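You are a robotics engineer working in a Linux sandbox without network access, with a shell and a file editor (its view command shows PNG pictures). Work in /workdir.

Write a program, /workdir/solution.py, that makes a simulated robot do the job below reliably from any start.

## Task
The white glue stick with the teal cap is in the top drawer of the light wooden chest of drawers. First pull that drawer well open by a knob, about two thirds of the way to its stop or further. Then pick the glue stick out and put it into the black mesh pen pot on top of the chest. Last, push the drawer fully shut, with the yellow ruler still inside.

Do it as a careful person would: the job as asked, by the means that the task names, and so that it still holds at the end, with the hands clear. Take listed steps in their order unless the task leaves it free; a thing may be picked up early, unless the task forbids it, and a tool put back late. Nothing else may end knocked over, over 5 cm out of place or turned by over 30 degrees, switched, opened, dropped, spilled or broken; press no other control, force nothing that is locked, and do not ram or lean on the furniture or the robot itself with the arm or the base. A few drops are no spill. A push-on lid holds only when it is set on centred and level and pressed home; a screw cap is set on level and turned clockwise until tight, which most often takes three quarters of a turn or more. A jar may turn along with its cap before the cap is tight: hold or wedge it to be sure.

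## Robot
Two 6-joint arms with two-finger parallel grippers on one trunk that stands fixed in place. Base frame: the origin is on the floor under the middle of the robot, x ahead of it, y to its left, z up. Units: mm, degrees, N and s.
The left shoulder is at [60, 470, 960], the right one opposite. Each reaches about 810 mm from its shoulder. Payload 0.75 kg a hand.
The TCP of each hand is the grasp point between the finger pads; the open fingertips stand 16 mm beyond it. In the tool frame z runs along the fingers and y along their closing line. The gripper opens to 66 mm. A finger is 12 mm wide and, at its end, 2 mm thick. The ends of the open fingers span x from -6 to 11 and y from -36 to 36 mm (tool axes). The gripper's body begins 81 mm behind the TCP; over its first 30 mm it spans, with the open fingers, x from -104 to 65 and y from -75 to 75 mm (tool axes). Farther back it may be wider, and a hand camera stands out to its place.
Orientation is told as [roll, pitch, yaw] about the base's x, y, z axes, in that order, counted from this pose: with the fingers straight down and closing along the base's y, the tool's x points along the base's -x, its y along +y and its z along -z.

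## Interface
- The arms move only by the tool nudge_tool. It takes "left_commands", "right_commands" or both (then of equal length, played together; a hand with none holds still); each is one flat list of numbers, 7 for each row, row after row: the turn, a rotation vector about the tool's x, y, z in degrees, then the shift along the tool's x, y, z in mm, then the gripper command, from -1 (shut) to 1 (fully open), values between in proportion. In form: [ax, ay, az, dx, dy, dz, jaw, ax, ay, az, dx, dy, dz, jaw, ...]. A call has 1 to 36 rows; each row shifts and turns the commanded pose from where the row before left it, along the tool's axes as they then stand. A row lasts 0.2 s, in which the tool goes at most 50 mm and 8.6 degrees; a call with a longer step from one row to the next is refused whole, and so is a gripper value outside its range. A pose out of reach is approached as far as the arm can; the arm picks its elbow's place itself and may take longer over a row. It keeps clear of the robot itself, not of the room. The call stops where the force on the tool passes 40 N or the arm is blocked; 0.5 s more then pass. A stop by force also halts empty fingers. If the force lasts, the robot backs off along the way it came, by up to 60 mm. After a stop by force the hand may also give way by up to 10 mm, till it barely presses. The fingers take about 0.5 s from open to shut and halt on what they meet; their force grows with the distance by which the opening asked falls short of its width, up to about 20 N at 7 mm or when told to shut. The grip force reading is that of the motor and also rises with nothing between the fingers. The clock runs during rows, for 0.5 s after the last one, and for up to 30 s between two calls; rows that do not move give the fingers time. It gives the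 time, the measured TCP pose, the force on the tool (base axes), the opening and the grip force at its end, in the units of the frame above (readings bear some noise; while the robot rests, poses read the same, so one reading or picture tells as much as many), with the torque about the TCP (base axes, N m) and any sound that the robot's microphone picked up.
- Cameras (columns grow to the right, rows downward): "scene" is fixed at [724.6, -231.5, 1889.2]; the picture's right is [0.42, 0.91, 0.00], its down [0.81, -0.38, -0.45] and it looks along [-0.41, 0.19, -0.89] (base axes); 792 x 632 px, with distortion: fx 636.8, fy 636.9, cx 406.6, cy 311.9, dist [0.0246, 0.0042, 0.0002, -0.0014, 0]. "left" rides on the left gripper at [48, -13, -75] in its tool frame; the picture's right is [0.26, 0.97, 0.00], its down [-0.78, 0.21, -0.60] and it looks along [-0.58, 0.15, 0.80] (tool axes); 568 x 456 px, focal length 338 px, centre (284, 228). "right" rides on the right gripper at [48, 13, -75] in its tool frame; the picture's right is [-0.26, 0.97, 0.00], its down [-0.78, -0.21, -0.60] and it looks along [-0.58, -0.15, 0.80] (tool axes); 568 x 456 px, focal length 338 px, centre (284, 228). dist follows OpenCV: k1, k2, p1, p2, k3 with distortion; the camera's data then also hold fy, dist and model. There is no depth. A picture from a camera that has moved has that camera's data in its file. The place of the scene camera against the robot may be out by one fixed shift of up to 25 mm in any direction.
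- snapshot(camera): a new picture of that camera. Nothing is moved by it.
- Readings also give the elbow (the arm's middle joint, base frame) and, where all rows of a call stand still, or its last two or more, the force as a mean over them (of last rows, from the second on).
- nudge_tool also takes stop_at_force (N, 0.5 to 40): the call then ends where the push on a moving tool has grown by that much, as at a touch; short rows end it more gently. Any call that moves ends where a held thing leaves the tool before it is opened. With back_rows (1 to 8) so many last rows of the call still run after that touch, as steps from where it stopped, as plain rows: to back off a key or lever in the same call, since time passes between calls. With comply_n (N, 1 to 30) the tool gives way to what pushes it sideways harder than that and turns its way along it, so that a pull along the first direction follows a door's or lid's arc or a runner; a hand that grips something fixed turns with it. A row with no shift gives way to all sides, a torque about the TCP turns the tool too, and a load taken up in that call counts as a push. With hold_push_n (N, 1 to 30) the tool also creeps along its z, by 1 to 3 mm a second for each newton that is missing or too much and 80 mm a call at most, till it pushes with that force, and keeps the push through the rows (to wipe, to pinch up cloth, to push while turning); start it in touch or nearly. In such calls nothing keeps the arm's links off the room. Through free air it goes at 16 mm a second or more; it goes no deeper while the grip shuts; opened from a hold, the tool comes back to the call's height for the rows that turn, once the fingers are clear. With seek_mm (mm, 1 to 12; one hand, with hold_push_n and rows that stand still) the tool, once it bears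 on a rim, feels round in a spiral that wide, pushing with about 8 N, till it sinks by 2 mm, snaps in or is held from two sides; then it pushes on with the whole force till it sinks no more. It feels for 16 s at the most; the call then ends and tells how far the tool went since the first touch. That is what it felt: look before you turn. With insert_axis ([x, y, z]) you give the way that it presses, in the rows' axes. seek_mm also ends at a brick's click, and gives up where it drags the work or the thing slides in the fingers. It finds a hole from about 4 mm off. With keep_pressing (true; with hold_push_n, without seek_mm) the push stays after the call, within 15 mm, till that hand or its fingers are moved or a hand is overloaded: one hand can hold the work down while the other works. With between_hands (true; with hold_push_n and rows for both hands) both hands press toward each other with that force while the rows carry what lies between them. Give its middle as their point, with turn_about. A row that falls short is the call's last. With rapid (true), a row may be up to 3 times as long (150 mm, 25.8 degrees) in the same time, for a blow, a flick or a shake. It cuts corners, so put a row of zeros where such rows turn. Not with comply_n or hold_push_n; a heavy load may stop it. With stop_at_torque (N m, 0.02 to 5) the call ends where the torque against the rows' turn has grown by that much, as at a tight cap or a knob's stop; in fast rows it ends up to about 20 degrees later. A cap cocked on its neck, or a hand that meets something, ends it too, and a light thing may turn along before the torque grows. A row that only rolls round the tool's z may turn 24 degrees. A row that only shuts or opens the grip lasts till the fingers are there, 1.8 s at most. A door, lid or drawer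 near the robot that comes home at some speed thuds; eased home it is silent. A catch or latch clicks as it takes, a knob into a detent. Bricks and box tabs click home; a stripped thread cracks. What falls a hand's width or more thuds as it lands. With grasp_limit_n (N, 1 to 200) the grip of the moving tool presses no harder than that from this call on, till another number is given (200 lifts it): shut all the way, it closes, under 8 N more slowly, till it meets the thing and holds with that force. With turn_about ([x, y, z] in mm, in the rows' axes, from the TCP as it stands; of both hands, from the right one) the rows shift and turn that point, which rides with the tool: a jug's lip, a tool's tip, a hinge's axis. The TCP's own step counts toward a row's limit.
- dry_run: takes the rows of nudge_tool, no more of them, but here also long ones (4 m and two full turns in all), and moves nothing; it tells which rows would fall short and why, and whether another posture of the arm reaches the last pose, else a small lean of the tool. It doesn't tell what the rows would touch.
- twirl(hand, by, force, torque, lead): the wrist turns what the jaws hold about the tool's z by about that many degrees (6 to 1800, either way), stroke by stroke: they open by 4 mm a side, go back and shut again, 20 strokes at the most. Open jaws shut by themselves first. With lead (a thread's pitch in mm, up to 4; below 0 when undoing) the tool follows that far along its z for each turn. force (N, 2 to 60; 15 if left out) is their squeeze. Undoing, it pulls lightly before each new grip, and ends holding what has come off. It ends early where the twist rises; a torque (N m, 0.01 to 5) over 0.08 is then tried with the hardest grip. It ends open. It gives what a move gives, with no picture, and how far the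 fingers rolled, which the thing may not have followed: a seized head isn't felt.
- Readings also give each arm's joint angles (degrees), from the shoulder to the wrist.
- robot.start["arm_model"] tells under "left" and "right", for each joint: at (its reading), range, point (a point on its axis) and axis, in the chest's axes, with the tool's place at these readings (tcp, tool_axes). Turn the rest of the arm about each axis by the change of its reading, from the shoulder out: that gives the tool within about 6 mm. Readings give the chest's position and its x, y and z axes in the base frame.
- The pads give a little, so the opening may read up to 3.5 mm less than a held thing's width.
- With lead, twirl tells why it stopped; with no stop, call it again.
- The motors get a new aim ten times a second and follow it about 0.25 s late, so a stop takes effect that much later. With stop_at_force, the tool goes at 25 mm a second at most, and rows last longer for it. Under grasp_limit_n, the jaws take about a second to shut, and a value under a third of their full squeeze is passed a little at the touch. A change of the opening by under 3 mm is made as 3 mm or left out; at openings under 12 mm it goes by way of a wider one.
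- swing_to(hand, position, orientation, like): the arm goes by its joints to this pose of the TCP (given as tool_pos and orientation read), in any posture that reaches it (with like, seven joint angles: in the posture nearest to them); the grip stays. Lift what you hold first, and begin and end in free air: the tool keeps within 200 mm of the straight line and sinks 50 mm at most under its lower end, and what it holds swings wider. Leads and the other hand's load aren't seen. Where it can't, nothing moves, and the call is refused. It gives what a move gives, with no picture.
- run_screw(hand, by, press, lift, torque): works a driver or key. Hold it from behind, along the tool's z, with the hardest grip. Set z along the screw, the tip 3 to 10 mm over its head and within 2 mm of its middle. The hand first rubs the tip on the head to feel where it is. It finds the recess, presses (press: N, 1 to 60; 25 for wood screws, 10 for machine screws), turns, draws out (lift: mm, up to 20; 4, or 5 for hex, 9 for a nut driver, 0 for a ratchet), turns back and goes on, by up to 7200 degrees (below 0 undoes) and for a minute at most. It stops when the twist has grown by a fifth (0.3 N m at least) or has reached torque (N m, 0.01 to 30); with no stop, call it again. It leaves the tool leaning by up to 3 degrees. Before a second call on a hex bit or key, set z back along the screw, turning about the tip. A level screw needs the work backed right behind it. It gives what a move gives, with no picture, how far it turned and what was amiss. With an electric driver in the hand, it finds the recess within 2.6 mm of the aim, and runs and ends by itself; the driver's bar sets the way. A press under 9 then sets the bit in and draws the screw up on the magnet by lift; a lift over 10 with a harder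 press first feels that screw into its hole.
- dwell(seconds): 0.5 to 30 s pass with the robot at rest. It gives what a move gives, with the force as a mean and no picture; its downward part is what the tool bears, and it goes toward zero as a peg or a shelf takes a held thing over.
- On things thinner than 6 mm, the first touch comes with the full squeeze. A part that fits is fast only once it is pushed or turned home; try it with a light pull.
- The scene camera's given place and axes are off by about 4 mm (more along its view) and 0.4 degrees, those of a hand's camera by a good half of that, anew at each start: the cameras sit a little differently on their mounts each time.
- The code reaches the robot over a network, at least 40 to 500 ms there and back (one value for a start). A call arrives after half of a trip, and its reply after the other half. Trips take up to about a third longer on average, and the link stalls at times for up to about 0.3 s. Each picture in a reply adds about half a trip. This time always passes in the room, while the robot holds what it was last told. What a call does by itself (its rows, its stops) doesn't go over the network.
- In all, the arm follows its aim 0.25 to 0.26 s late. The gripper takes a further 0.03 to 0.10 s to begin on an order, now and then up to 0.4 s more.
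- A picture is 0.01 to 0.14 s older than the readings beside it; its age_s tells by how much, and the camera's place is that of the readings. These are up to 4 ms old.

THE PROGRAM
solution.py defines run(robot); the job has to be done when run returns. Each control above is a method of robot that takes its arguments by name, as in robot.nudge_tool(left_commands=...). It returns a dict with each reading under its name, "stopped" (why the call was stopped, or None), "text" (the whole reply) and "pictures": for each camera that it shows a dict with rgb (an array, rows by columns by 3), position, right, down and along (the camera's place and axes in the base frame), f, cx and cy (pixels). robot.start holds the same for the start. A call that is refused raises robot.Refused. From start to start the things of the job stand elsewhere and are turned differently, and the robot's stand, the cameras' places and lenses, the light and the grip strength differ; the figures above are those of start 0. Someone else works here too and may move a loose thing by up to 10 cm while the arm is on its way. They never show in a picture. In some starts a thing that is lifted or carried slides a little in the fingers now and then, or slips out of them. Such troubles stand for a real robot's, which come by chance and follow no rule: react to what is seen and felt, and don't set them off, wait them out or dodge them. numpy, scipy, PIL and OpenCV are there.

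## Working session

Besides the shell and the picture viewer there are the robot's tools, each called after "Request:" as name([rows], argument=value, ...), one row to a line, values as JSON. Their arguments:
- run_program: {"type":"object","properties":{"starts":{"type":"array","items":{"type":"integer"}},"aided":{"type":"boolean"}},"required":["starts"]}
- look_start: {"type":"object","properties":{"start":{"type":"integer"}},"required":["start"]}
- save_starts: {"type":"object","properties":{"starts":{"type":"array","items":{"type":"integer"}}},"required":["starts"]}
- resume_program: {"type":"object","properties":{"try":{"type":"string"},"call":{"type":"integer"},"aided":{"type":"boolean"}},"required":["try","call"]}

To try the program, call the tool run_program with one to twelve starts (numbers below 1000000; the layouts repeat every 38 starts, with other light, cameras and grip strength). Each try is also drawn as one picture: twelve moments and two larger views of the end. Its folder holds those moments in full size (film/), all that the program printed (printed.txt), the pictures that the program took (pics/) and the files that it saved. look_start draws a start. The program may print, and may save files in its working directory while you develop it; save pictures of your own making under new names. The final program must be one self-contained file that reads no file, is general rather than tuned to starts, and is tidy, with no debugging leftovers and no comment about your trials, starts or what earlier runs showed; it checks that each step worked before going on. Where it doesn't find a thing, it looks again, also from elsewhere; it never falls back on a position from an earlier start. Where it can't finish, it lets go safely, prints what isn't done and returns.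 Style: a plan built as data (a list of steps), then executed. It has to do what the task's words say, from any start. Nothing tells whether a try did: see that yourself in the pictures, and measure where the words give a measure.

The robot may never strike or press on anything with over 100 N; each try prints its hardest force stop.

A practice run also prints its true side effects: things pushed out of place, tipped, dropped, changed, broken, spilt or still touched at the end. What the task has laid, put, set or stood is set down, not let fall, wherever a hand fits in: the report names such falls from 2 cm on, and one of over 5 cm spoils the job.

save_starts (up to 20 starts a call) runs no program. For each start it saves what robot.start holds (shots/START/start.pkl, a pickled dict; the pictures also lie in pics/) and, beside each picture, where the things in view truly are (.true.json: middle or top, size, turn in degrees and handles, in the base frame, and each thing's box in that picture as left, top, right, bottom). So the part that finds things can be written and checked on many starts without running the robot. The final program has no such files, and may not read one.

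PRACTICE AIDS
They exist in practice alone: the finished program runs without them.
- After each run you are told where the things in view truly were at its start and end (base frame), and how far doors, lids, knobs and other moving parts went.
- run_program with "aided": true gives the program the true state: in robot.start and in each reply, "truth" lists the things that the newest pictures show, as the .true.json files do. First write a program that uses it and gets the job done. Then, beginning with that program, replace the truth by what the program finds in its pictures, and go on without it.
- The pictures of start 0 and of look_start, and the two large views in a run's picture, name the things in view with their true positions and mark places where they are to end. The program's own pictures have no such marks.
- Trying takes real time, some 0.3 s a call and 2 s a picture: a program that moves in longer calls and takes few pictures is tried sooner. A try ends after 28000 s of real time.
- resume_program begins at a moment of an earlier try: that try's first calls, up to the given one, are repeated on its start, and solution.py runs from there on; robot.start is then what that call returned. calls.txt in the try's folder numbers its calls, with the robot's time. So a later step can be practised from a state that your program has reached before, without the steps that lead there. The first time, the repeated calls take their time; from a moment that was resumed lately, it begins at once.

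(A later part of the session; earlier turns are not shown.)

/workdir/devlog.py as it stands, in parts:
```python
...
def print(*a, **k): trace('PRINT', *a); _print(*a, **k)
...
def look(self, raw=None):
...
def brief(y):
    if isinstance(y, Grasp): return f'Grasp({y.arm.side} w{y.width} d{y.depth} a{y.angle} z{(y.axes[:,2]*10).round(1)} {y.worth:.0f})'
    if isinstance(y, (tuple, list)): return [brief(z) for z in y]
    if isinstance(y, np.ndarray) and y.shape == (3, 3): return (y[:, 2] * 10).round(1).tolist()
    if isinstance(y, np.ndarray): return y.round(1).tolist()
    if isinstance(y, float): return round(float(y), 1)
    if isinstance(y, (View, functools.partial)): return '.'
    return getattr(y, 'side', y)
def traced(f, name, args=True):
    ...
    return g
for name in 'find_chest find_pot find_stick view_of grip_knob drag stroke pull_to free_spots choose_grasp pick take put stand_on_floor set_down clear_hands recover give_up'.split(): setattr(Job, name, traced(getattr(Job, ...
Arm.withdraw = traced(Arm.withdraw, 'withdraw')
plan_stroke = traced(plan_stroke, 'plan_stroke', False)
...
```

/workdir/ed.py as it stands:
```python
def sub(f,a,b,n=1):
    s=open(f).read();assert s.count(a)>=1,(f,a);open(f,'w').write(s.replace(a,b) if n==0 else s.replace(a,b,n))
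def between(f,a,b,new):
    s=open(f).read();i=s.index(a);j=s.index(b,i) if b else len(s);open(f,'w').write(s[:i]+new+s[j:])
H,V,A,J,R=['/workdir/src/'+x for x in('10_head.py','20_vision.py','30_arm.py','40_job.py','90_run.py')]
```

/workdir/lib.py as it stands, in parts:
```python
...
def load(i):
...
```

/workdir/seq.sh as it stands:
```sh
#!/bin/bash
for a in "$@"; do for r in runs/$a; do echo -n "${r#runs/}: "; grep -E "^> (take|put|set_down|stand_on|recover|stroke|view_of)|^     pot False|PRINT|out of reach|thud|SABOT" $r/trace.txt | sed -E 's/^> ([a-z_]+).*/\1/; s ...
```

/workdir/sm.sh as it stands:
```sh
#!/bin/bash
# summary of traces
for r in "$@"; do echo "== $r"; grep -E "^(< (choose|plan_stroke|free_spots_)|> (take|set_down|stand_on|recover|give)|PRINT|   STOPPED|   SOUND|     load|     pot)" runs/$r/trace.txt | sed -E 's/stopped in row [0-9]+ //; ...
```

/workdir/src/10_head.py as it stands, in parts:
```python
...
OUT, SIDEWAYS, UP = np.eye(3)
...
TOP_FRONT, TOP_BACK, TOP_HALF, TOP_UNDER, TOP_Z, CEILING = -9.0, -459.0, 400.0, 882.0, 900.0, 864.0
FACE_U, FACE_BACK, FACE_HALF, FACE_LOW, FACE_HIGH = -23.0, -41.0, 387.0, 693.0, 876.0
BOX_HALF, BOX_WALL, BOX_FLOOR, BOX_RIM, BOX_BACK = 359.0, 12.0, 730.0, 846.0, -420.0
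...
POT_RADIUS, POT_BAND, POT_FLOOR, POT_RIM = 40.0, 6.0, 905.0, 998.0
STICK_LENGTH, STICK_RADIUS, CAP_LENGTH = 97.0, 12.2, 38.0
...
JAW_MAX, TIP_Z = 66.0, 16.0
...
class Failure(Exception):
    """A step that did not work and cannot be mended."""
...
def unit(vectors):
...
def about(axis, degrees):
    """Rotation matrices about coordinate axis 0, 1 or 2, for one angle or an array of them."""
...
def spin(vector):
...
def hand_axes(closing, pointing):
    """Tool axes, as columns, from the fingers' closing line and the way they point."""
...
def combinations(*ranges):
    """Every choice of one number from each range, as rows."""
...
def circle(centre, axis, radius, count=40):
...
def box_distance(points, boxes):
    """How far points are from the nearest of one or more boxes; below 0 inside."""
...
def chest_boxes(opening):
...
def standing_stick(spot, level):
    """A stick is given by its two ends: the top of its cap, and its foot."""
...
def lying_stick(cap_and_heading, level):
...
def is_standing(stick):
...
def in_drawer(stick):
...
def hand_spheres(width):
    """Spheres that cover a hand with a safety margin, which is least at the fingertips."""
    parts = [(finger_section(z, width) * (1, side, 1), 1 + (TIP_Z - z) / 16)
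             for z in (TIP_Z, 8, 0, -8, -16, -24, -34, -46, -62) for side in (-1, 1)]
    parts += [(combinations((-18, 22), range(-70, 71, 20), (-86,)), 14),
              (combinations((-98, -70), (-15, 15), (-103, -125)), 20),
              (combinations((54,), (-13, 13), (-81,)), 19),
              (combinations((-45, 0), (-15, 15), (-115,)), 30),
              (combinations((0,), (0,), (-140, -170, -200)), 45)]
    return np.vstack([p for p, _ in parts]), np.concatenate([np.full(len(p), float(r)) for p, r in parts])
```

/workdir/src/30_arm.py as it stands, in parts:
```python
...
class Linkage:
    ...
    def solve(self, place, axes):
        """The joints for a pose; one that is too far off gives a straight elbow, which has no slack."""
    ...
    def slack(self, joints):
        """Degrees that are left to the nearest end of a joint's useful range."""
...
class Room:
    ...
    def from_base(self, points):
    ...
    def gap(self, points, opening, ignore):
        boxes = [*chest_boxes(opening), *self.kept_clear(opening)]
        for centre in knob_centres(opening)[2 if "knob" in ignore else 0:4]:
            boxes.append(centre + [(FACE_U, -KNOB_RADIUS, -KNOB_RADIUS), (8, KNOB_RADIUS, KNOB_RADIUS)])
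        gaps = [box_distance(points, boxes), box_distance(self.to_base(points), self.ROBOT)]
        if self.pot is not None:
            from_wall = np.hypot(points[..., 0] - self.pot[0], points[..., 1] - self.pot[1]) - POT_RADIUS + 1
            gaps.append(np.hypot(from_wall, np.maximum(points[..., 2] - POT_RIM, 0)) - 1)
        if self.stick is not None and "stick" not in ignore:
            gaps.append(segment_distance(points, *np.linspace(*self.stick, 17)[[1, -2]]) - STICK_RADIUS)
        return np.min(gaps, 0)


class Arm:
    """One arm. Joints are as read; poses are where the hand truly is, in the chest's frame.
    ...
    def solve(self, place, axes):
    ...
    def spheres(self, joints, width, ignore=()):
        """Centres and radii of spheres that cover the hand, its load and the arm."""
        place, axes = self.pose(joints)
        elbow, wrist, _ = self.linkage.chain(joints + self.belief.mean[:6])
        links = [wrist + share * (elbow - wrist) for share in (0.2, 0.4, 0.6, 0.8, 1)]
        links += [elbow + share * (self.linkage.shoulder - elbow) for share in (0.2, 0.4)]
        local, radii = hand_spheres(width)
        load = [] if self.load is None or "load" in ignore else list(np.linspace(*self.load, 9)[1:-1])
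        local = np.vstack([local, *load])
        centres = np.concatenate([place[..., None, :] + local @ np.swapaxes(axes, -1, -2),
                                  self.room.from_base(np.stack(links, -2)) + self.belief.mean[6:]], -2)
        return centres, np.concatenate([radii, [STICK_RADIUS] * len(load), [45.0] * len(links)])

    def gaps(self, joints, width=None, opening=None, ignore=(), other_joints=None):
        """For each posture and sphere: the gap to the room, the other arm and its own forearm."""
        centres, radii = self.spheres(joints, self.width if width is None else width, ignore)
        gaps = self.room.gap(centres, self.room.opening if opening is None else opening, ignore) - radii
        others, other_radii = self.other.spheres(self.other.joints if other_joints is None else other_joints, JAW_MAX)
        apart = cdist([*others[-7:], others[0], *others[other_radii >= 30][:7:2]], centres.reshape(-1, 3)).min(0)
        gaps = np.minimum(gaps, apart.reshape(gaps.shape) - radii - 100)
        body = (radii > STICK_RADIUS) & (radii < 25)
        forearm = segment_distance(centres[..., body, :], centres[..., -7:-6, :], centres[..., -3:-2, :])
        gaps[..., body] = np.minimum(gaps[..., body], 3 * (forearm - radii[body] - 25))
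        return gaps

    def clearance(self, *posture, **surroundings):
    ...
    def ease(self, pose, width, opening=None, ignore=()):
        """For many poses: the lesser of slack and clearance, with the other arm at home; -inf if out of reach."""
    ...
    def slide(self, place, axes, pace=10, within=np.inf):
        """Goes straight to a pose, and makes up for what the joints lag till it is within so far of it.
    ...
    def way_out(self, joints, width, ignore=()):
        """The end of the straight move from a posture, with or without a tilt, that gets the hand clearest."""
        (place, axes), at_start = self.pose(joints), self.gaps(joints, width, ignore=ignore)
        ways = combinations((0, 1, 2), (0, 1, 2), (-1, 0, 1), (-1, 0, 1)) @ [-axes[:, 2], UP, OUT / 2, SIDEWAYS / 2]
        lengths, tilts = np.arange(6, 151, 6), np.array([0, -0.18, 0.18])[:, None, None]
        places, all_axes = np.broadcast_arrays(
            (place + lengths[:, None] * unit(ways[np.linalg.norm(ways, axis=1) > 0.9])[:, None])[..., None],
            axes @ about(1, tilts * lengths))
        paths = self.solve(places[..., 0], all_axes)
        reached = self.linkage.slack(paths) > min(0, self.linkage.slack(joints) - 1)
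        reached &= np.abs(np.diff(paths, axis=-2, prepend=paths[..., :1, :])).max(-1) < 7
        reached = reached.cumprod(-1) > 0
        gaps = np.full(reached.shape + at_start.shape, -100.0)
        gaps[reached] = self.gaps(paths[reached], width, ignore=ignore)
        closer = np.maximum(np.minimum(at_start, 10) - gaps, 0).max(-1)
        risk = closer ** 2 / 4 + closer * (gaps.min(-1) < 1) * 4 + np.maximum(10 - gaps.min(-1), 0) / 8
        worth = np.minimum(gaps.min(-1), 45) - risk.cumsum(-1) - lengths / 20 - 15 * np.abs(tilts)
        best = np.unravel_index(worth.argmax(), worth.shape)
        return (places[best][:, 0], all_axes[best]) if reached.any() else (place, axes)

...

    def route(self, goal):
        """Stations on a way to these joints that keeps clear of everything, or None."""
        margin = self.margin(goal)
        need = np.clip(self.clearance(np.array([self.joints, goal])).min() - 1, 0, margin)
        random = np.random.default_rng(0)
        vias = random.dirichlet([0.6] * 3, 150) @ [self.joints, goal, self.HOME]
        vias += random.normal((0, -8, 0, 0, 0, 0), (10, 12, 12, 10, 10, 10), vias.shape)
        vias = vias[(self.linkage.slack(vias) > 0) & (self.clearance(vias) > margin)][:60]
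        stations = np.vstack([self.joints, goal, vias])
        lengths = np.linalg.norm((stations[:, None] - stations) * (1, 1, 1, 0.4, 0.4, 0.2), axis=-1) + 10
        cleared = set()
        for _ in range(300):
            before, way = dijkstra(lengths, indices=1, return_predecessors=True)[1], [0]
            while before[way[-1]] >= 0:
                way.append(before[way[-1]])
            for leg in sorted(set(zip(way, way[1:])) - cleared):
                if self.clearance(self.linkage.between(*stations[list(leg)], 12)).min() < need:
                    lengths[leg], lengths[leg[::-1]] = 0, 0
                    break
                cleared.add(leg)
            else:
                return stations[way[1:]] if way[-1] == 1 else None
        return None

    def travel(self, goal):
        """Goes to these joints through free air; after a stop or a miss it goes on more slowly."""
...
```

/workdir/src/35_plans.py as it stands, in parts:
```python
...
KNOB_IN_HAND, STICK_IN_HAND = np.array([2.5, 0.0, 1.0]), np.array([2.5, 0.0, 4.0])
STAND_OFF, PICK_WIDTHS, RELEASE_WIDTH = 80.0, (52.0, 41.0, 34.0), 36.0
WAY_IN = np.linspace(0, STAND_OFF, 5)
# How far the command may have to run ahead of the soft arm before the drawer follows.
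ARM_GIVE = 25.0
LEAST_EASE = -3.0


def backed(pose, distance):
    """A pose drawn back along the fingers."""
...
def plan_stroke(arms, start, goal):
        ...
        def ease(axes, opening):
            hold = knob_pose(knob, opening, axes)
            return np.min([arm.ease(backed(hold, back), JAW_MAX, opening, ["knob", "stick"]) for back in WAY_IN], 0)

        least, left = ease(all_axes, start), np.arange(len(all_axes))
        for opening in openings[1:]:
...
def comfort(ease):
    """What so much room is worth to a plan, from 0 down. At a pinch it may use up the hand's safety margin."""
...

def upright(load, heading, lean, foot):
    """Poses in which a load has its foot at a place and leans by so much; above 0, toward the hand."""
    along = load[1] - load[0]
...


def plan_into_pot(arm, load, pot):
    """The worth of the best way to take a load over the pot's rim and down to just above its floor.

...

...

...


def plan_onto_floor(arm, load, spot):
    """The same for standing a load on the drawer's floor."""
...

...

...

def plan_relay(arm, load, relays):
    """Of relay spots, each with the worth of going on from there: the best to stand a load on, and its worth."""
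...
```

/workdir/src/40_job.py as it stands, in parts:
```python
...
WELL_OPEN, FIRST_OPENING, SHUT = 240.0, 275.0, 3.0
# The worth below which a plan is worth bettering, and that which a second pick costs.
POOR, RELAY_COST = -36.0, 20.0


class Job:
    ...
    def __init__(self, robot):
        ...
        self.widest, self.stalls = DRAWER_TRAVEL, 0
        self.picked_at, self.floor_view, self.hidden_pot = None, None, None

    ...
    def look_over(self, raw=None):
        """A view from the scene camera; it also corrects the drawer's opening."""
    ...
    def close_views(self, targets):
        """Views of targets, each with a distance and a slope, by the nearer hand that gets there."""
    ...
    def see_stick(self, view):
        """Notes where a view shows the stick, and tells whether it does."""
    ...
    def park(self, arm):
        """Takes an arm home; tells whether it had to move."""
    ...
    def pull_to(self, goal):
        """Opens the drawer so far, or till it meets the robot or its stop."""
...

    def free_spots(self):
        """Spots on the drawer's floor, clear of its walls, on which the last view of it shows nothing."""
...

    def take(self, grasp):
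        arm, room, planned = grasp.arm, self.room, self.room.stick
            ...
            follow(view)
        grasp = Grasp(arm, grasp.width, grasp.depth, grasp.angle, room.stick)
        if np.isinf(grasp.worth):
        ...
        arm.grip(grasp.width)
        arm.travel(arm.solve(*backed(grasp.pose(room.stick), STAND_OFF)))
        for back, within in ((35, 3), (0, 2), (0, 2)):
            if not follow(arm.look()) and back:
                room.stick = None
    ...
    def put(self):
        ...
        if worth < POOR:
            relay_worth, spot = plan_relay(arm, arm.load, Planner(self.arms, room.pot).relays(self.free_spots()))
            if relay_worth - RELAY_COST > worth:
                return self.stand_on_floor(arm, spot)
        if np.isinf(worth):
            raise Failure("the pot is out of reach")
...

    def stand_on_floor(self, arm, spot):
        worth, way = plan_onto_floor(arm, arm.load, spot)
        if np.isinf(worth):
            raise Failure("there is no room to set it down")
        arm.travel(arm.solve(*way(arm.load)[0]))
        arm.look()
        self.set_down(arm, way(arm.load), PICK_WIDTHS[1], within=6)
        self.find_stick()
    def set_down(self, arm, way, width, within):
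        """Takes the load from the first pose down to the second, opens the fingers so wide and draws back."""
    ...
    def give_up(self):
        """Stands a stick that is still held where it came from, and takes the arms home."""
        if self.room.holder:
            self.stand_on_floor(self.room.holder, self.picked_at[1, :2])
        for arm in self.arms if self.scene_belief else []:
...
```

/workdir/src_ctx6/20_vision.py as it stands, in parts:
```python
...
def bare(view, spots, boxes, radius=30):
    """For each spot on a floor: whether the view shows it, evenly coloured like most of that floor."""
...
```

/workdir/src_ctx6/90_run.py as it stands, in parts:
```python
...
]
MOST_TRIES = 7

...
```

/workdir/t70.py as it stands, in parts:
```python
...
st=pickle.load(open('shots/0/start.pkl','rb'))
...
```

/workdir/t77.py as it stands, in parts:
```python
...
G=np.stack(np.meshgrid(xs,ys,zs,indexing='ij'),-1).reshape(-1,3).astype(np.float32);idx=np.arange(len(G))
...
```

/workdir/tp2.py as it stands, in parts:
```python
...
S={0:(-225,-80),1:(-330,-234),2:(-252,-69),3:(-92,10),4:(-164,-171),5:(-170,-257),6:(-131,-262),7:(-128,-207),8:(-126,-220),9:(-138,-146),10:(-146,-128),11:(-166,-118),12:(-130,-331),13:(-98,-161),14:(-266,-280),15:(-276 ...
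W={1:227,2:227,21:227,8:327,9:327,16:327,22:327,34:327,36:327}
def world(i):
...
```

View /workdir/v/a.png

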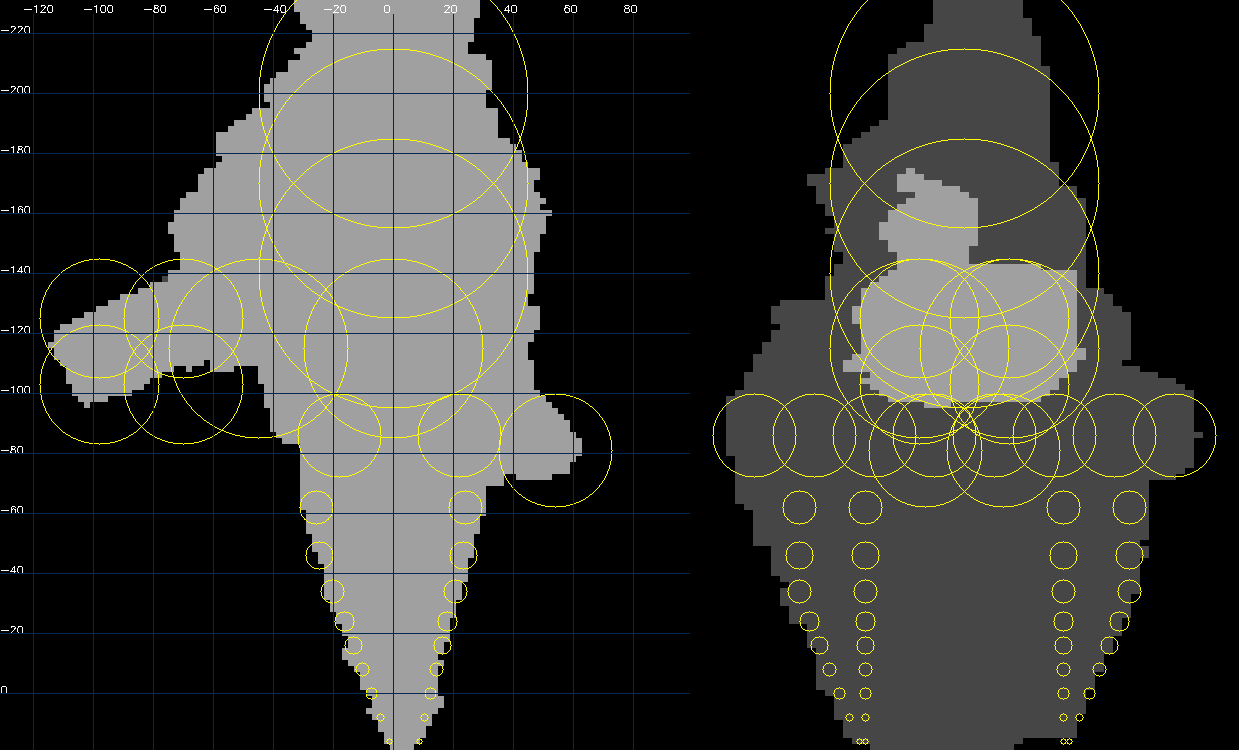

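```bash
cd /workdir && python3 - <<'E'
from ed import *
sub(H,"""              (combinations((-98, -70), (-15, 15), (-103, -125)), 20),
""","""              (combinations((-98,), (-18, 18), (-113,)), 21),
              (combinations((-72,), (-18, 18), (-124,)), 21),
""")
sub(H,"""              (combinations((-45, 0), (-15, 15), (-115,)), 30),
""","""              (combinations((-20, 20), (-25, 25), (-115,)), 30),
              (combinations((-45,), (-15, 15), (-135,)), 30),
""")
E
OMP_NUM_THREADS=1 python3 t77.py; OMP_NUM_THREADS=1 python3 t70.py | awk 'NR<3 || $1>=72'; cat > tl3.py <<'E'
from tp2 import *
room,arms=world(1);room.opening=227.
room.stick=st=standing_stick((-102,-234),BOX_FLOOR);print(room.pot,room.from_base(np.array([a.linkage.shoulder for a in arms])))
a=arms[0];along=-UP;closing=circle(np.zeros(3),along,1,72)
for w in (52.,41.):
 loc,rad=hand_spheres(w)
 for ang in (-100,-95,-90,-85,-80,-75,75,80,85,90,95,100):
  for d in (13,):
   for z in (4,8):
    axes=hand_axes(closing,spin(ang*closing)@along);pl=st[0]+d*along-axes@[2.5,0,z]
    e=np.array([a.ease(backed((pl,axes),b),w,ignore=['stick']) for b in (0,15,30)]);k=e.min(0).argmax()
    if e[:,k].min()>-10:
        q=a.solve(pl[k],axes[k]);G=a.gaps(q,w,ignore=['stick'],other_joints=a.HOME)
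        print(w,ang,d,z,e[:,k],axes[k][:,2]*10,q,a.linkage.slack(q).round(),G.argmin(),a.spheres(q,w)[0][G.argmin()])
E
OMP_NUM_THREADS=1 python3 tl3.py
```

```text
2992
Counter({("the arm would meet the robot's body", False): 428, 'ok': 272})
[-42.4 -18.2  -9.5  -5.9  -2.2   0.9  13.1]
72 [-18. -70. -86.] 21 [-26.1  -5.5   5.8]
79 [-18.  70. -86.] 21 [-14.   -6.   -1.6]
80 [ 22. -70. -86.] 16 [-22.2  -9.8   1. ]
87 [ 22.  70. -86.] 25 [-30.8  -9.3  13.1]
88 [ -98.  -18. -113.] 72 [-12.1  -7.8   7.7]
89 [ -98.   18. -113.] 59 [-37.   -7.2  -1.5]
91 [ -72.   18. -124.] 1 [-10.1 -10.1 -10.1]
92 [ 54. -13. -81.] 15 [-22.3 -11.   -0.2]
93 [ 54.  13. -81.] 17 [-36.6  -9.8  -0.7]
95 [ -20.   25. -115.] 3 [-14.3  -9.   -6.5]
96 [  20.  -25. -115.] 4 [-42.4 -21.4 -10.1]
97 [  20.   25. -115.] 5 [-26.2 -17.6 -11. ]
98 [ -45.  -15. -135.] 2 [-15.7  -5.3   5.1]
99 [ -45.   15. -135.] 3 [-14.6 -14.5 -10.9]
100 [   0.    0. -140.] 4 [-11.8  -9.4  -7.2]
101 [   0.    0. -170.] 4 [-17.4  -9.5  -8.1]
102 [   0.    0. -200.] 22 [-27.2 -16.6   4.2]
103 link 1 [-5.1 -5.1 -5.1]
[-64.  -45.6] [[  61.2 -689.8  960. ]
 [ 725.8  -25.1  960. ]]
52.0 -100 13 4 [-0.5 -3.1 -5.7] [-9.8  0.   1.7] [ 49.8  64.6  83.  -91.4 101.  147.1] 1.0 92 [ -27.2 -221.   748.5]
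52.0 -100 13 8 [-1.2 -3.8 -6.4] [-9.8  0.9  1.7] [ 50.4  63.   88.  -94.6  98.9 150.6] 3.0 92 [ -22.5 -227.9  747.8]
52.0 -95 13 4 [5.2 3.8 1.2] [-9.8  1.7  0.9] [ 50.   58.3  94.9 -96.7  92.2 153.3] 8.0 109 [  76.2 -518.4 1023.9]
52.0 -95 13 8 [ 5.1  3.1 -2.7] [-9.8  1.7  0.9] [ 50.6  58.4  94.9 -96.2  92.5 153.3] 8.0 109 [  77.8 -518.5 1023.8]
52.0 -90 13 4 [3.  7.1 0.6] [-9.8  1.7 -0. ] [ 50.1  55.4  96.6 -94.3  87.7 152. ] 11.0 89 [  10.1 -272.   914.5]
52.0 -90 13 8 [ 6.2  7.1 -3.4] [-9.8  1.7 -0. ] [ 50.6  55.3  96.7 -93.9  87.9 152. ] 11.0 89 [  14.  -272.7  914.5]
52.0 -85 13 4 [ 2.1 10.5  1.6] [-9.8  1.7 -0.9] [ 50.   52.4  98.  -91.9  83.2 150.4] 14.0 91 [  14.1 -272.7  899.4]
52.0 -85 13 8 [2.1 2.4 1.7] [-9.6 -2.6 -0.9] [ 49.1  63.   70.9 -72.9 100.  136.3] 3.0 90 [  14.1 -184.3  899.7]
52.0 -80 13 4 [1.3 7.1 2.3] [-9.8  0.  -1.7] [ 49.6  53.3  89.6 -80.3  84.8 142.9] 13.0 90 [  11.1 -216.   909.6]
52.0 -80 13 8 [0.4 5.5 2.1] [-9.7  1.7 -1.7] [ 50.1  49.5  99.4 -88.9  78.9 148.3] 17.0 95 [   9.1 -279.   857.5]
52.0 -75 13 4 [-7.7  2.1  4.9] [-9.7  0.  -2.6] [ 49.1  50.7  90.8 -77.4  80.9 141. ] 15.0 94 [   7.1 -209.   866.5]
52.0 -75 13 8 [-5.3  1.   5.8] [-9.7  0.  -2.6] [ 49.6  50.5  90.8 -77.   81.2 140.9] 15.0 94 [  11.  -209.   867.6]
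41.0 -100 13 4 [-0.5 -3.1 -5.7] [-9.8  0.   1.7] [ 49.8  64.6  83.  -91.4 101.  147.1] 1.0 92 [ -27.2 -221.   748.5]
41.0 -100 13 8 [-1.2 -3.8 -6.4] [-9.8  0.9  1.7] [ 50.4  63.   88.  -94.6  98.9 150.6] 3.0 92 [ -22.5 -227.9  747.8]
41.0 -95 13 4 [5.2 3.8 1.2] [-9.8  1.7  0.9] [ 50.   58.3  94.9 -96.7  92.2 153.3] 8.0 109 [  76.2 -518.4 1023.9]
41.0 -95 13 8 [ 5.1  3.1 -2.7] [-9.8  1.7  0.9] [ 50.6  58.4  94.9 -96.2  92.5 153.3] 8.0 109 [  77.8 -518.5 1023.8]
41.0 -90 13 4 [3.  7.1 0.6] [-9.8  1.7 -0. ] [ 50.1  55.4  96.6 -94.3  87.7 152. ] 11.0 89 [  10.1 -272.   914.5]
41.0 -90 13 8 [ 6.2  7.1 -3.4] [-9.8  1.7 -0. ] [ 50.6  55.3  96.7 -93.9  87.9 152. ] 11.0 89 [  14.  -272.7  914.5]
41.0 -85 13 4 [ 2.1 10.5  1.6] [-9.8  1.7 -0.9] [ 50.   52.4  98.  -91.9  83.2 150.4] 14.0 91 [  14.1 -272.7  899.4]
41.0 -85 13 8 [2.1 2.4 1.7] [-9.6 -2.6 -0.9] [ 49.1  63.   70.9 -72.9 100.  136.3] 3.0 90 [  14.1 -184.3  899.7]
41.0 -80 13 4 [1.3 7.1 2.3] [-9.8  0.  -1.7] [ 49.6  53.3  89.6 -80.3  84.8 142.9] 13.0 90 [  11.1 -216.   909.6]
41.0 -80 13 8 [0.4 6.2 2.1] [-9.7  1.7 -1.7] [ 50.1  49.5  99.4 -88.9  78.9 148.3] 17.0 95 [   9.1 -279.   857.5]
41.0 -75 13 4 [-7.7  2.1  4.9] [-9.7  0.  -2.6] [ 49.1  50.7  90.8 -77.4  80.9 141. ] 15.0 94 [   7.1 -209.   866.5]
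41.0 -75 13 8 [-5.3  1.   5.8] [-9.7  0.  -2.6] [ 49.6  50.5  90.8 -77.   81.2 140.9] 15.0 94 [  11.  -209.   867.6]
```

View /workdir/v/a.png

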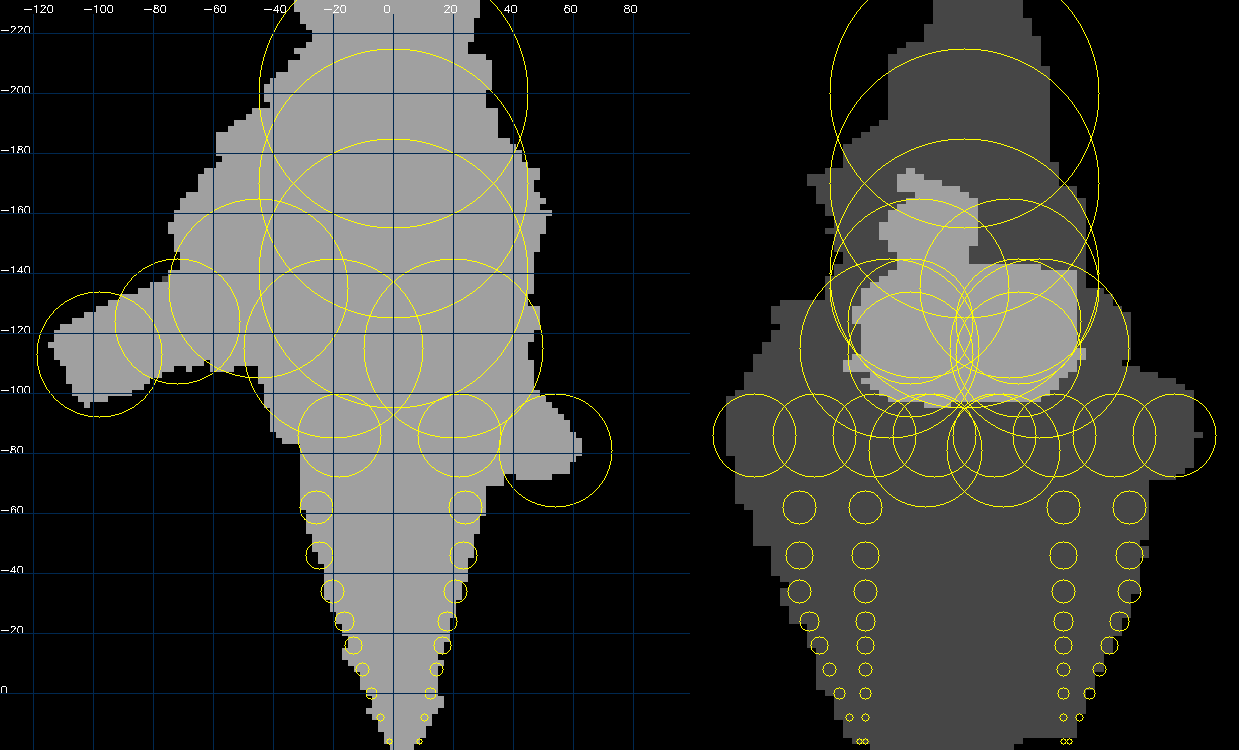

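```bash
cd /workdir && python3 - <<'E'
from ed import *
P='/workdir/src/35_plans.py'
# ---- arm
sub(A,"for share in (0.2, 0.4)]","for share in (0.15, 0.3)]")
sub(A,"apart = cdist([*others[-7:], others[0], *others[other_radii >= 30][:7:2]], centres.reshape(-1, 3)).min(0)",
      "apart = cdist([others[0], *others[other_radii > 40]], centres.reshape(-1, 3)).min(0)")
sub(A,"""            from_wall = np.hypot(points[..., 0] - self.pot[0], points[..., 1] - self.pot[1]) - POT_RADIUS + 1
            gaps.append(np.hypot(from_wall, np.maximum(points[..., 2] - POT_RIM, 0)) - 1)
""","""            in_section = points * UP + np.linalg.norm(points[..., :2] - self.pot, axis=-1, keepdims=True) * OUT
            gaps.append(box_distance(in_section, [(POT_RADIUS - 2, -10, TOP_Z), (POT_RADIUS + 6, 10, POT_RIM + 1)]))
""")
sub(A,"np.array([0, -0.18, 0.18])[:, None, None]","np.array([0, -0.18, 0.18, -0.4, 0.4])[:, None, None]")
sub(A,"- lengths / 20 - 15 * np.abs(tilts)","- lengths / 20 - 30 * np.abs(tilts)")
sub(A,"""    def route(self, goal):""","""    def enter(self, pose):
        \"\"\"Goes to a pose; into a tight place it follows the way out backward, looking as it goes.\"\"\"
        stations = [pose]
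        while len(stations) < 4 and self.clearance(self.solve(*stations[0])) < 8:
            stations.insert(0, self.way_out(self.solve(*stations[0]), self.width))
        self.travel(self.solve(*stations[0]))
        for station in stations[1:]:
            self.look()
            self.slide(*self.pose(self.solve(*station)), pace=8, within=3)

    def route(self, goal):""")
sub(A,"self.slide(*self.pose(self.solve(*station)), pace=8, within=3)","self.slide(*station, pace=8, within=3)")
# ---- plans
sub(P,"""STAND_OFF, PICK_WIDTHS, RELEASE_WIDTH = 80.0, (52.0, 41.0, 34.0), 36.0
WAY_IN = np.linspace(0, STAND_OFF, 5)
""","""PICK_WIDTHS, RELEASE_WIDTH = (52.0, 41.0, 34.0), 36.0
# From how far the hand comes straight at what it is to grip: as a rule, and at least.
STAND_OFF, LEAST_STAND_OFF = 80.0, 30.0
""")
sub(P,"""            return np.min([arm.ease(backed(hold, back), JAW_MAX, opening, ["knob", "stick"]) for back in WAY_IN], 0)
""","""            return np.min([arm.ease(backed(hold, back), JAW_MAX, opening, ["knob", "stick"])
                           for back in np.linspace(0, STAND_OFF, 5)], 0)
""")
between(P,"def upright(","def plan_into_pot",'''def angle_of(load):
    """The angle between a load and the fingers."""
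    along = load[1] - load[0]
    return np.degrees(np.arctan2(-along[0], along[2]))


def all_round(load, stick):
    """The poses, all round a stick, in which it sits in the hand as this load."""
    along = unit(stick[1] - stick[0])
    closing = circle(np.zeros(3), along, 1, 72)
    axes = hand_axes(closing, spin(angle_of(load) * closing) @ along)
    return stick[1] - axes @ load[1], axes


def upright(load, heading, lean, foot):
    """Poses in which a load has its foot at a place and leans by so much; above 0, toward the hand."""
    angle, closing = angle_of(load), about(2, heading)[..., 1]
    axes = hand_axes(closing, spin((angle + np.copysign(1, angle) * lean)[..., None] * closing) @ -UP)
    return foot - axes @ load[1], axes


''')
between(P,"def plan_onto_floor(",None,'''def plan_onto_floor(arm, load, stick):
    """The same for setting a load down so that it stands or lies as this stick."""
    def way(chosen, load):
        places, axes = all_round(load, stick)
        return [(places[chosen] + height * UP, axes[chosen]) for height in (45, 3)]

    worth = comfort(np.min([arm.ease(pose, PICK_WIDTHS[1], ignore=["load", "stick"]) for pose in way(..., load)], 0))
    return worth.max(), functools.partial(way, worth.argmax())


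class Grasp:
    """A pinch across the stick, so deep below the top of its cap and at this angle to its axis.

    The fingers come open to this width, from the side that has most room.
    """

    def __init__(self, stick, arm, width, depth, angle, stand_off):
        self.arm, self.width, self.depth, self.angle, self.stand_off = arm, width, depth, angle, stand_off
        # Round a lying stick the fingertips have to come close to the floor, so they take it by their very ends.
        shallow = 0 if is_standing(stick) else 3
        self.load = STICK_IN_HAND + shallow * UP + np.outer((-depth, STICK_LENGTH - depth), about(1, -angle)[:, 2])
        places, axes = all_round(self.load, stick)
        ease = np.full(len(places), np.inf)
        for back in np.linspace(2 * shallow, stand_off, 5):
            left = ease > LEAST_EASE
            ease[left] = np.minimum(ease[left], arm.ease(backed((places[left], axes[left]), back), width,
                                                         ignore=["load", "stick"]))
        worth = comfort(ease) - 0.02 * np.abs(arm.solve(places, axes) - arm.HOME).max(1)
        self.axes = axes[worth.argmax()]
        self.worth = (worth.max() - 0.1 * depth - 0.8 * max(18 - depth, 0) - 0.05 * abs(angle)
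                      - 0.03 * (PICK_WIDTHS[0] - width) ** 2)

    def pose(self, stick):
        return stick[0] - self.axes @ self.load[0], self.axes


class Planner:
    """Finds how to get the stick into a pot: at once, or by way of one of the free spots on the drawer's floor."""

    def __init__(self, arms, pot, spots):
        self.arms, self.pot, self.spots, self.known = arms, pot, spots, {}

    def grasps(self, stick, widths=PICK_WIDTHS, depths=(13, 18, 28, 50, 75), spacing=5, stand_off=STAND_OFF):
        """The grasps that there is room for, from the best one down."""
        steepest = 90 if is_standing(stick) else 135
        choices = itertools.product(self.arms, widths, depths, range(-steepest, steepest + 1, spacing), [stand_off])
        grasps = [Grasp(stick, *choice) for choice in choices]
        return sorted((grasp for grasp in grasps if np.isfinite(grasp.worth)), key=lambda grasp: -grasp.worth)

    def best(self, grasps, plan):
        """The grasp that is best together with what a plan does next, and the worth of both."""
        best, most = None, -np.inf
        for grasp in itertools.takewhile(lambda grasp: grasp.worth > most, grasps):
            kind = plan, grasp.arm, grasp.load.tobytes()
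            if kind not in self.known:
                self.known[kind] = plan(grasp.arm, grasp.load)[0]
            if grasp.worth + self.known[kind] > most:
                best, most = grasp, grasp.worth + self.known[kind]
        return best, most

    def direct(self, arm, load):
        return plan_into_pot(arm, load, self.pot)

    def by_relay(self, arm, load):
        """The worth of the best way to set a load down and take it anew, and how the stick is then to be set."""
        return max(((plan_onto_floor(arm, load, stick)[0] + worth - RELAY_COST, stick) for worth, stick in self.relays),
                   key=lambda relay: relay[0], default=(-np.inf, None))

    @functools.cached_property
    def relays(self):
        """The standing and the lying sticks that are best taken to the pot, each after its worth."""
        standing = [standing_stick(spot, BOX_FLOOR) for spot in self.spots]
        lying = [lying_stick((*spot, heading), BOX_FLOOR) for spot in self.spots[::2] for heading in (65, 115, 245, 295)]
        relays = []
        for sticks in (standing, lying):
            rated = [(self.best(self.grasps(stick, PICK_WIDTHS[:1], (15,), 15), self.direct)[1], stick) for stick in sticks]
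            relays += sorted(rated, key=lambda relay: -relay[0])[:10]
        return relays

    def choose(self, stick):
        """The best grasp of a stick and its worth, or None and -inf."""
        for stand_off in (STAND_OFF, LEAST_STAND_OFF):
            grasps = self.grasps(stick, stand_off=stand_off)
            grasp, worth = self.best(grasps, self.direct)
            if worth < POOR:
                grasp, worth = max((grasp, worth), self.best(grasps[:80], self.by_relay), key=lambda choice: choice[1])
            if grasp:
                break
        return grasp, worth
''')
sub(P,"LEAST_EASE = -3.0\n","""LEAST_EASE = -3.0
# The worth below which a plan is worth bettering, and that which a second pick costs.
POOR, RELAY_COST = -36.0, 20.0
""")
# ---- job
sub(J,"""# The worth below which a plan is worth bettering, and that which a second pick costs.
POOR, RELAY_COST = -36.0, 20.0
""","")
sub(J,"self.picked_at, self.floor_view, self.hidden_pot = None, None, None","self.planner, self.picked_at, self.hidden_pot = None, None, None")
between(J,"    def free_spots(self):","    def take(self, grasp):",'''    def free_spots(self, view):
        """Spots on the drawer's floor, clear of its walls, on which a view shows nothing."""
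        opening = self.room.opening
        spots = combinations(np.arange(opening + FACE_BACK - 70, 40, -35), range(-270, 271, 45), (BOX_FLOOR,))
        return spots[bare(view, spots, chest_boxes(opening)), :2]

    def pick(self):
        room = self.room
        for arm in self.arms:
            self.park(arm)
        self.planner = Planner(self.arms, room.pot, self.free_spots(self.look_over()))
        grasp, worth = self.planner.choose(room.stick)
        if worth < POOR and in_drawer(room.stick) and room.opening < self.widest - 12 and not self.stalls:
            opening, stick = room.opening, room.stick
            room.opening, room.stick = self.widest, stick + (self.widest - opening) * OUT
            wider = self.planner.choose(room.stick)[1]
            room.opening, room.stick = opening, stick
            if grasp is None or wider > worth + 6:
                return self.pull_to(self.widest)
        if grasp is None:
            any(self.see_stick(view) for view in self.close_views([(room.stick.mean(0), 260, 50)]))
            raise Failure("there is no room for the hand round it")
        self.take(grasp)

''')
sub(J,"grasp = Grasp(arm, grasp.width, grasp.depth, grasp.angle, room.stick)","grasp = Grasp(room.stick, arm, grasp.width, grasp.depth, grasp.angle, grasp.stand_off)")
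sub(J,"""        arm.travel(arm.solve(*backed(grasp.pose(room.stick), STAND_OFF)))
        for back, within in ((35, 3), (0, 2), (0, 2)):
""","""        arm.enter(backed(grasp.pose(room.stick), grasp.stand_off))
        for back, within in ((LEAST_STAND_OFF, 3), (0, 2), (0, 2)):
""")
sub(J,"""            relay_worth, spot = plan_relay(arm, arm.load, Planner(self.arms, room.pot).relays(self.free_spots()))
            if relay_worth - RELAY_COST > worth:
                return self.stand_on_floor(arm, spot)
""","""            relay_worth, stick = self.planner.by_relay(arm, arm.load)
            if relay_worth > worth:
                return self.set_aside(arm, stick)
""")
sub(J,"""    def stand_on_floor(self, arm, spot):
        worth, way = plan_onto_floor(arm, arm.load, spot)
""","""    def set_aside(self, arm, stick):
        worth, way = plan_onto_floor(arm, arm.load, stick)
""")
sub(J,"""        arm.travel(arm.solve(*way(arm.load)[0]))
        arm.look()
        self.set_down(arm, way(arm.load), PICK_WIDTHS[1], within=6)""","""        arm.enter(way(arm.load)[0])
        arm.look()
        self.set_down(arm, way(arm.load), PICK_WIDTHS[1], within=4)""")
sub(J,'''"""Stands a stick that is still held where it came from, and takes the arms home."""''','''"""Sets a stick that is still held down where it came from, and takes the arms home."""''')
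sub(J,"self.stand_on_floor(self.room.holder, self.picked_at[1, :2])","self.set_aside(self.room.holder, self.picked_at)")
sub(R,"MOST_TRIES = 7","MOST_TRIES = 9")
D='/workdir/devlog.py'
sub(D,"free_spots choose_grasp pick take put stand_on_floor","pick take put set_aside")
sub(D,"Arm.withdraw = traced(Arm.withdraw, 'withdraw')","Arm.withdraw = traced(Arm.withdraw, 'withdraw'); Arm.enter = traced(Arm.enter, 'enter'); Planner.choose = traced(Planner.choose, 'choose')")
sub(D,"a{y.angle} z","a{y.angle} s{y.stand_off:.0f} z")
E
sed -i 's/stand_on|/set_aside|/' sm.sh seq.sh
cat > tp3.py <<'E'
from tp2 import *
def show(g,room,P):
    if not g: return 'NONE'
    a=g.arm;p=g.pose(room.stick);l=g.load;w,way=plan_into_pot(a,l,room.pot);e,r=way(l,room.pot);foot=r[0]+r[1]@l[1];d=r[1]@unit(l[1]-l[0])
    o=f"{a.side[0]} {g.worth:.0f} w{g.width:.0f} d{g.depth} a{g.angle} s{g.stand_off:.0f} cl {a.clearance(a.solve(*p),g.width,ignore=['stick']):.0f} | rel {w:.0f} fall {foot[2]-905:.0f} lean {np.degrees(np.arccos(-d[2]*.99999)):.0f} cl {a.clearance(a.solve(*r),RELEASE_WIDTH,ignore=['stick']):.0f} el {a.solve(*e)[2]:.0f} {a.solve(*r)[2]:.0f}"
    if w<POOR:
        rw,st=P.by_relay(a,l);o+=f' RELAY {rw:.0f} {None if st is None else st.round().tolist()}'
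    return o
def spots(t): return combinations(np.arange(t + FACE_BACK - 70, 40, -35), range(-270, 271, 45))
def one(i):
    room,arms=world(i);wide=W.get(i,343);out=f'{i}'
    for t in sorted({min(275,wide),wide}):
        room.opening=t;room.stick=standing_stick(np.add(S[i],(t,0)),BOX_FLOOR);t0=time.time();P=Planner(arms,room.pot,spots(t))
        g,w=P.choose(room.stick)
        out+=f' [{t}] {w:.0f}: {show(g,room,P)} {time.time()-t0:.0f}s'
        if w>POOR: break
    print(out,flush=True)
if __name__=='__main__':
    import multiprocessing as mp
    with mp.Pool(2) as Q: Q.map(one,list(map(int,sys.argv[1:])),1)
E
OMP_NUM_THREADS=1 timeout 570 python3 tp3.py $(seq 0 37) | sort -n
```

```text
0 [275] -37: l -17 w52 d13 a-55 s80 cl 8 | rel -20 fall 22 lean 5 cl 10 el 99 95 13s [343] -30: l -14 w52 d13 a-45 s80 cl 38 | rel -16 fall 15 lean 10 cl 7 el 80 79 6s
1 [227] -82: l -42 w52 d13 a-85 s30 cl 1 | rel -40 fall 36 lean 10 cl 13 el 85 82 RELAY -62 [[116.0, -45.0, 827.0], [116.0, -45.0, 730.0]] 11s
2 [227] -50: r -13 w52 d28 a-45 s80 cl 7 | rel -67 fall 36 lean 15 cl 2 el 44 27 RELAY -37 [[46.0, -180.0, 827.0], [46.0, -180.0, 730.0]] 12s
3 [275] -66: r -18 w52 d13 a10 s80 cl 6 | rel -inf fall 5 lean 10 cl 30 el 11 11 RELAY -48 [[164.0, -180.0, 827.0], [164.0, -180.0, 730.0]] 7s [343] -52: r -5 w52 d18 a-5 s80 cl 12 | rel -inf fall 5 lean 10 cl 37 el 11 11 RELAY -47 [[197.0, -180.0, 827.0], [197.0, -180.0, 730.0]] 13s
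4 [275] -29: l -9 w52 d13 a-40 s80 cl 21 | rel -20 fall 22 lean 5 cl 10 el 62 42 4s
5 [275] -15: l -3 w52 d18 a5 s80 cl 31 | rel -12 fall 15 lean 0 cl 8 el 47 40 5s
6 [275] -14: l -3 w52 d18 a0 s80 cl 21 | rel -11 fall 15 lean 0 cl 8 el 38 38 5s
7 [275] -20: l -8 w52 d13 a-35 s80 cl 33 | rel -12 fall 15 lean 0 cl 8 el 59 42 3s
8 [275] -31: l -10 w52 d13 a-45 s80 cl 15 | rel -22 fall 22 lean 5 cl 8 el 58 35 5s
9 [275] -36: l -11 w52 d13 a-60 s80 cl 35 | rel -24 fall 22 lean 0 cl 7 el 56 36 4s
10 [275] -31: l -10 w52 d13 a-50 s80 cl 37 | rel -21 fall 22 lean 0 cl 9 el 55 35 3s
11 [275] -26: l -9 w52 d13 a-45 s80 cl 13 | rel -17 fall 15 lean 0 cl 6 el 57 37 4s
12 [275] -53: l -28 w52 d13 a35 s80 cl 3 | rel -24 fall 22 lean 10 cl 7 el 58 37 9s [343] -53: l -28 w52 d13 a35 s80 cl 3 | rel -24 fall 22 lean 10 cl 7 el 58 37 15s
13 [275] -18: l -8 w52 d13 a-30 s80 cl 14 | rel -10 fall 15 lean 0 cl 9 el 60 41 6s
14 [275] -22: l -11 w52 d13 a35 s80 cl 9 | rel -11 fall 15 lean 10 cl 9 el 68 63 3s
15 [275] -inf: NONE 3s [343] -89: l -36 w52 d50 a25 s80 cl 1 | rel -inf fall 5 lean 10 cl 7 el 11 11 RELAY -54 [[57.0, -180.0, 827.0], [57.0, -180.0, 730.0]] 11s
16 [275] -17: l -7 w52 d13 a15 s80 cl 12 | rel -9 fall 15 lean 0 cl 9 el 64 58 5s
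17 [275] -20: l -9 w52 d13 a-35 s80 cl 14 | rel -12 fall 15 lean 0 cl 8 el 57 37 4s
18 [275] -19: l -9 w52 d13 a-30 s80 cl 12 | rel -10 fall 15 lean 0 cl 9 el 56 36 3s
19 [275] -59: l -46 w34 d13 a35 s80 cl 1 | rel -13 fall 15 lean 0 cl 7 el 54 32 9s [343] -59: l -46 w34 d13 a35 s80 cl 1 | rel -13 fall 15 lean 0 cl 7 el 54 32 14s
20 [275] -26: l -16 w41 d13 a-30 s80 cl 8 | rel -10 fall 15 lean 0 cl 9 el 61 43 3s
21 [227] -33: l -10 w52 d13 a-25 s80 cl 15 | rel -24 fall 15 lean 10 cl 4 el 55 30 4s
22 [275] -30: l -10 w52 d13 a-50 s80 cl 32 | rel -21 fall 22 lean 0 cl 9 el 54 36 4s
23 [275] -155: r -57 w52 d13 a30 s80 cl -2 | rel -inf fall 5 lean 10 cl 36 el 11 11 RELAY -98 [[164.0, -270.0, 827.0], [164.0, -270.0, 730.0]] 6s [343] -57: r -10 w52 d18 a-15 s80 cl 7 | rel -inf fall 5 lean 10 cl 10 el 11 11 RELAY -47 [[197.0, -180.0, 827.0], [197.0, -180.0, 730.0]] 10s
24 [275] -34: l -10 w52 d13 a-55 s80 cl 39 | rel -24 fall 22 lean 0 cl 7 el 52 33 4s
25 [275] -18: l -4 w52 d18 a20 s80 cl 17 | rel -13 fall 15 lean 0 cl 7 el 54 50 4s
26 [275] -17: l -8 w52 d13 a-25 s80 cl 18 | rel -9 fall 15 lean 0 cl 9 el 57 38 4s
27 [275] -19: l -9 w52 d13 a30 s80 cl 15 | rel -10 fall 15 lean 0 cl 9 el 67 54 4s
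28 [275] -29: r -11 w52 d13 a-50 s80 cl 11 | rel -19 fall 15 lean 10 cl 6 el 50 60 5s
29 [275] -31: l -10 w52 d13 a-50 s80 cl 38 | rel -21 fall 22 lean 0 cl 9 el 55 36 4s
30 [275] -18: l -8 w52 d13 a-30 s80 cl 25 | rel -10 fall 15 lean 0 cl 9 el 56 33 5s
31 [275] -28: l -17 w41 d13 a-35 s80 cl 8 | rel -12 fall 15 lean 0 cl 8 el 54 34 3s
32 [275] -26: l -9 w52 d13 a-45 s80 cl 27 | rel -17 fall 15 lean 0 cl 6 el 60 41 2s
33 [275] -16: l -3 w52 d18 a-5 s80 cl 37 | rel -12 fall 15 lean 5 cl 8 el 49 32 5s
34 [275] -33: l -10 w52 d13 a-40 s80 cl 15 | rel -23 fall 22 lean 5 cl 8 el 53 32 5s
35 [275] -27: l -10 w52 d13 a-45 s80 cl 13 | rel -17 fall 15 lean 0 cl 6 el 51 30 3s
36 [275] -69: r -30 w52 d18 a10 s80 cl 2 | rel -inf fall 5 lean 10 cl 25 el 11 11 RELAY -39 [[129.0, -180.0, 827.0], [129.0, -180.0, 730.0]] 12s [327] -55: r -16 w52 d18 a20 s80 cl 5 | rel -inf fall 5 lean 10 cl 36 el 11 11 RELAY -39 [[216.0, -225.0, 827.0], [216.0, -225.0, 730.0]] 17s
37 [275] -18: l -7 w52 d13 a15 s80 cl 12 | rel -11 fall 15 lean 5 cl 9 el 52 34 4s
```

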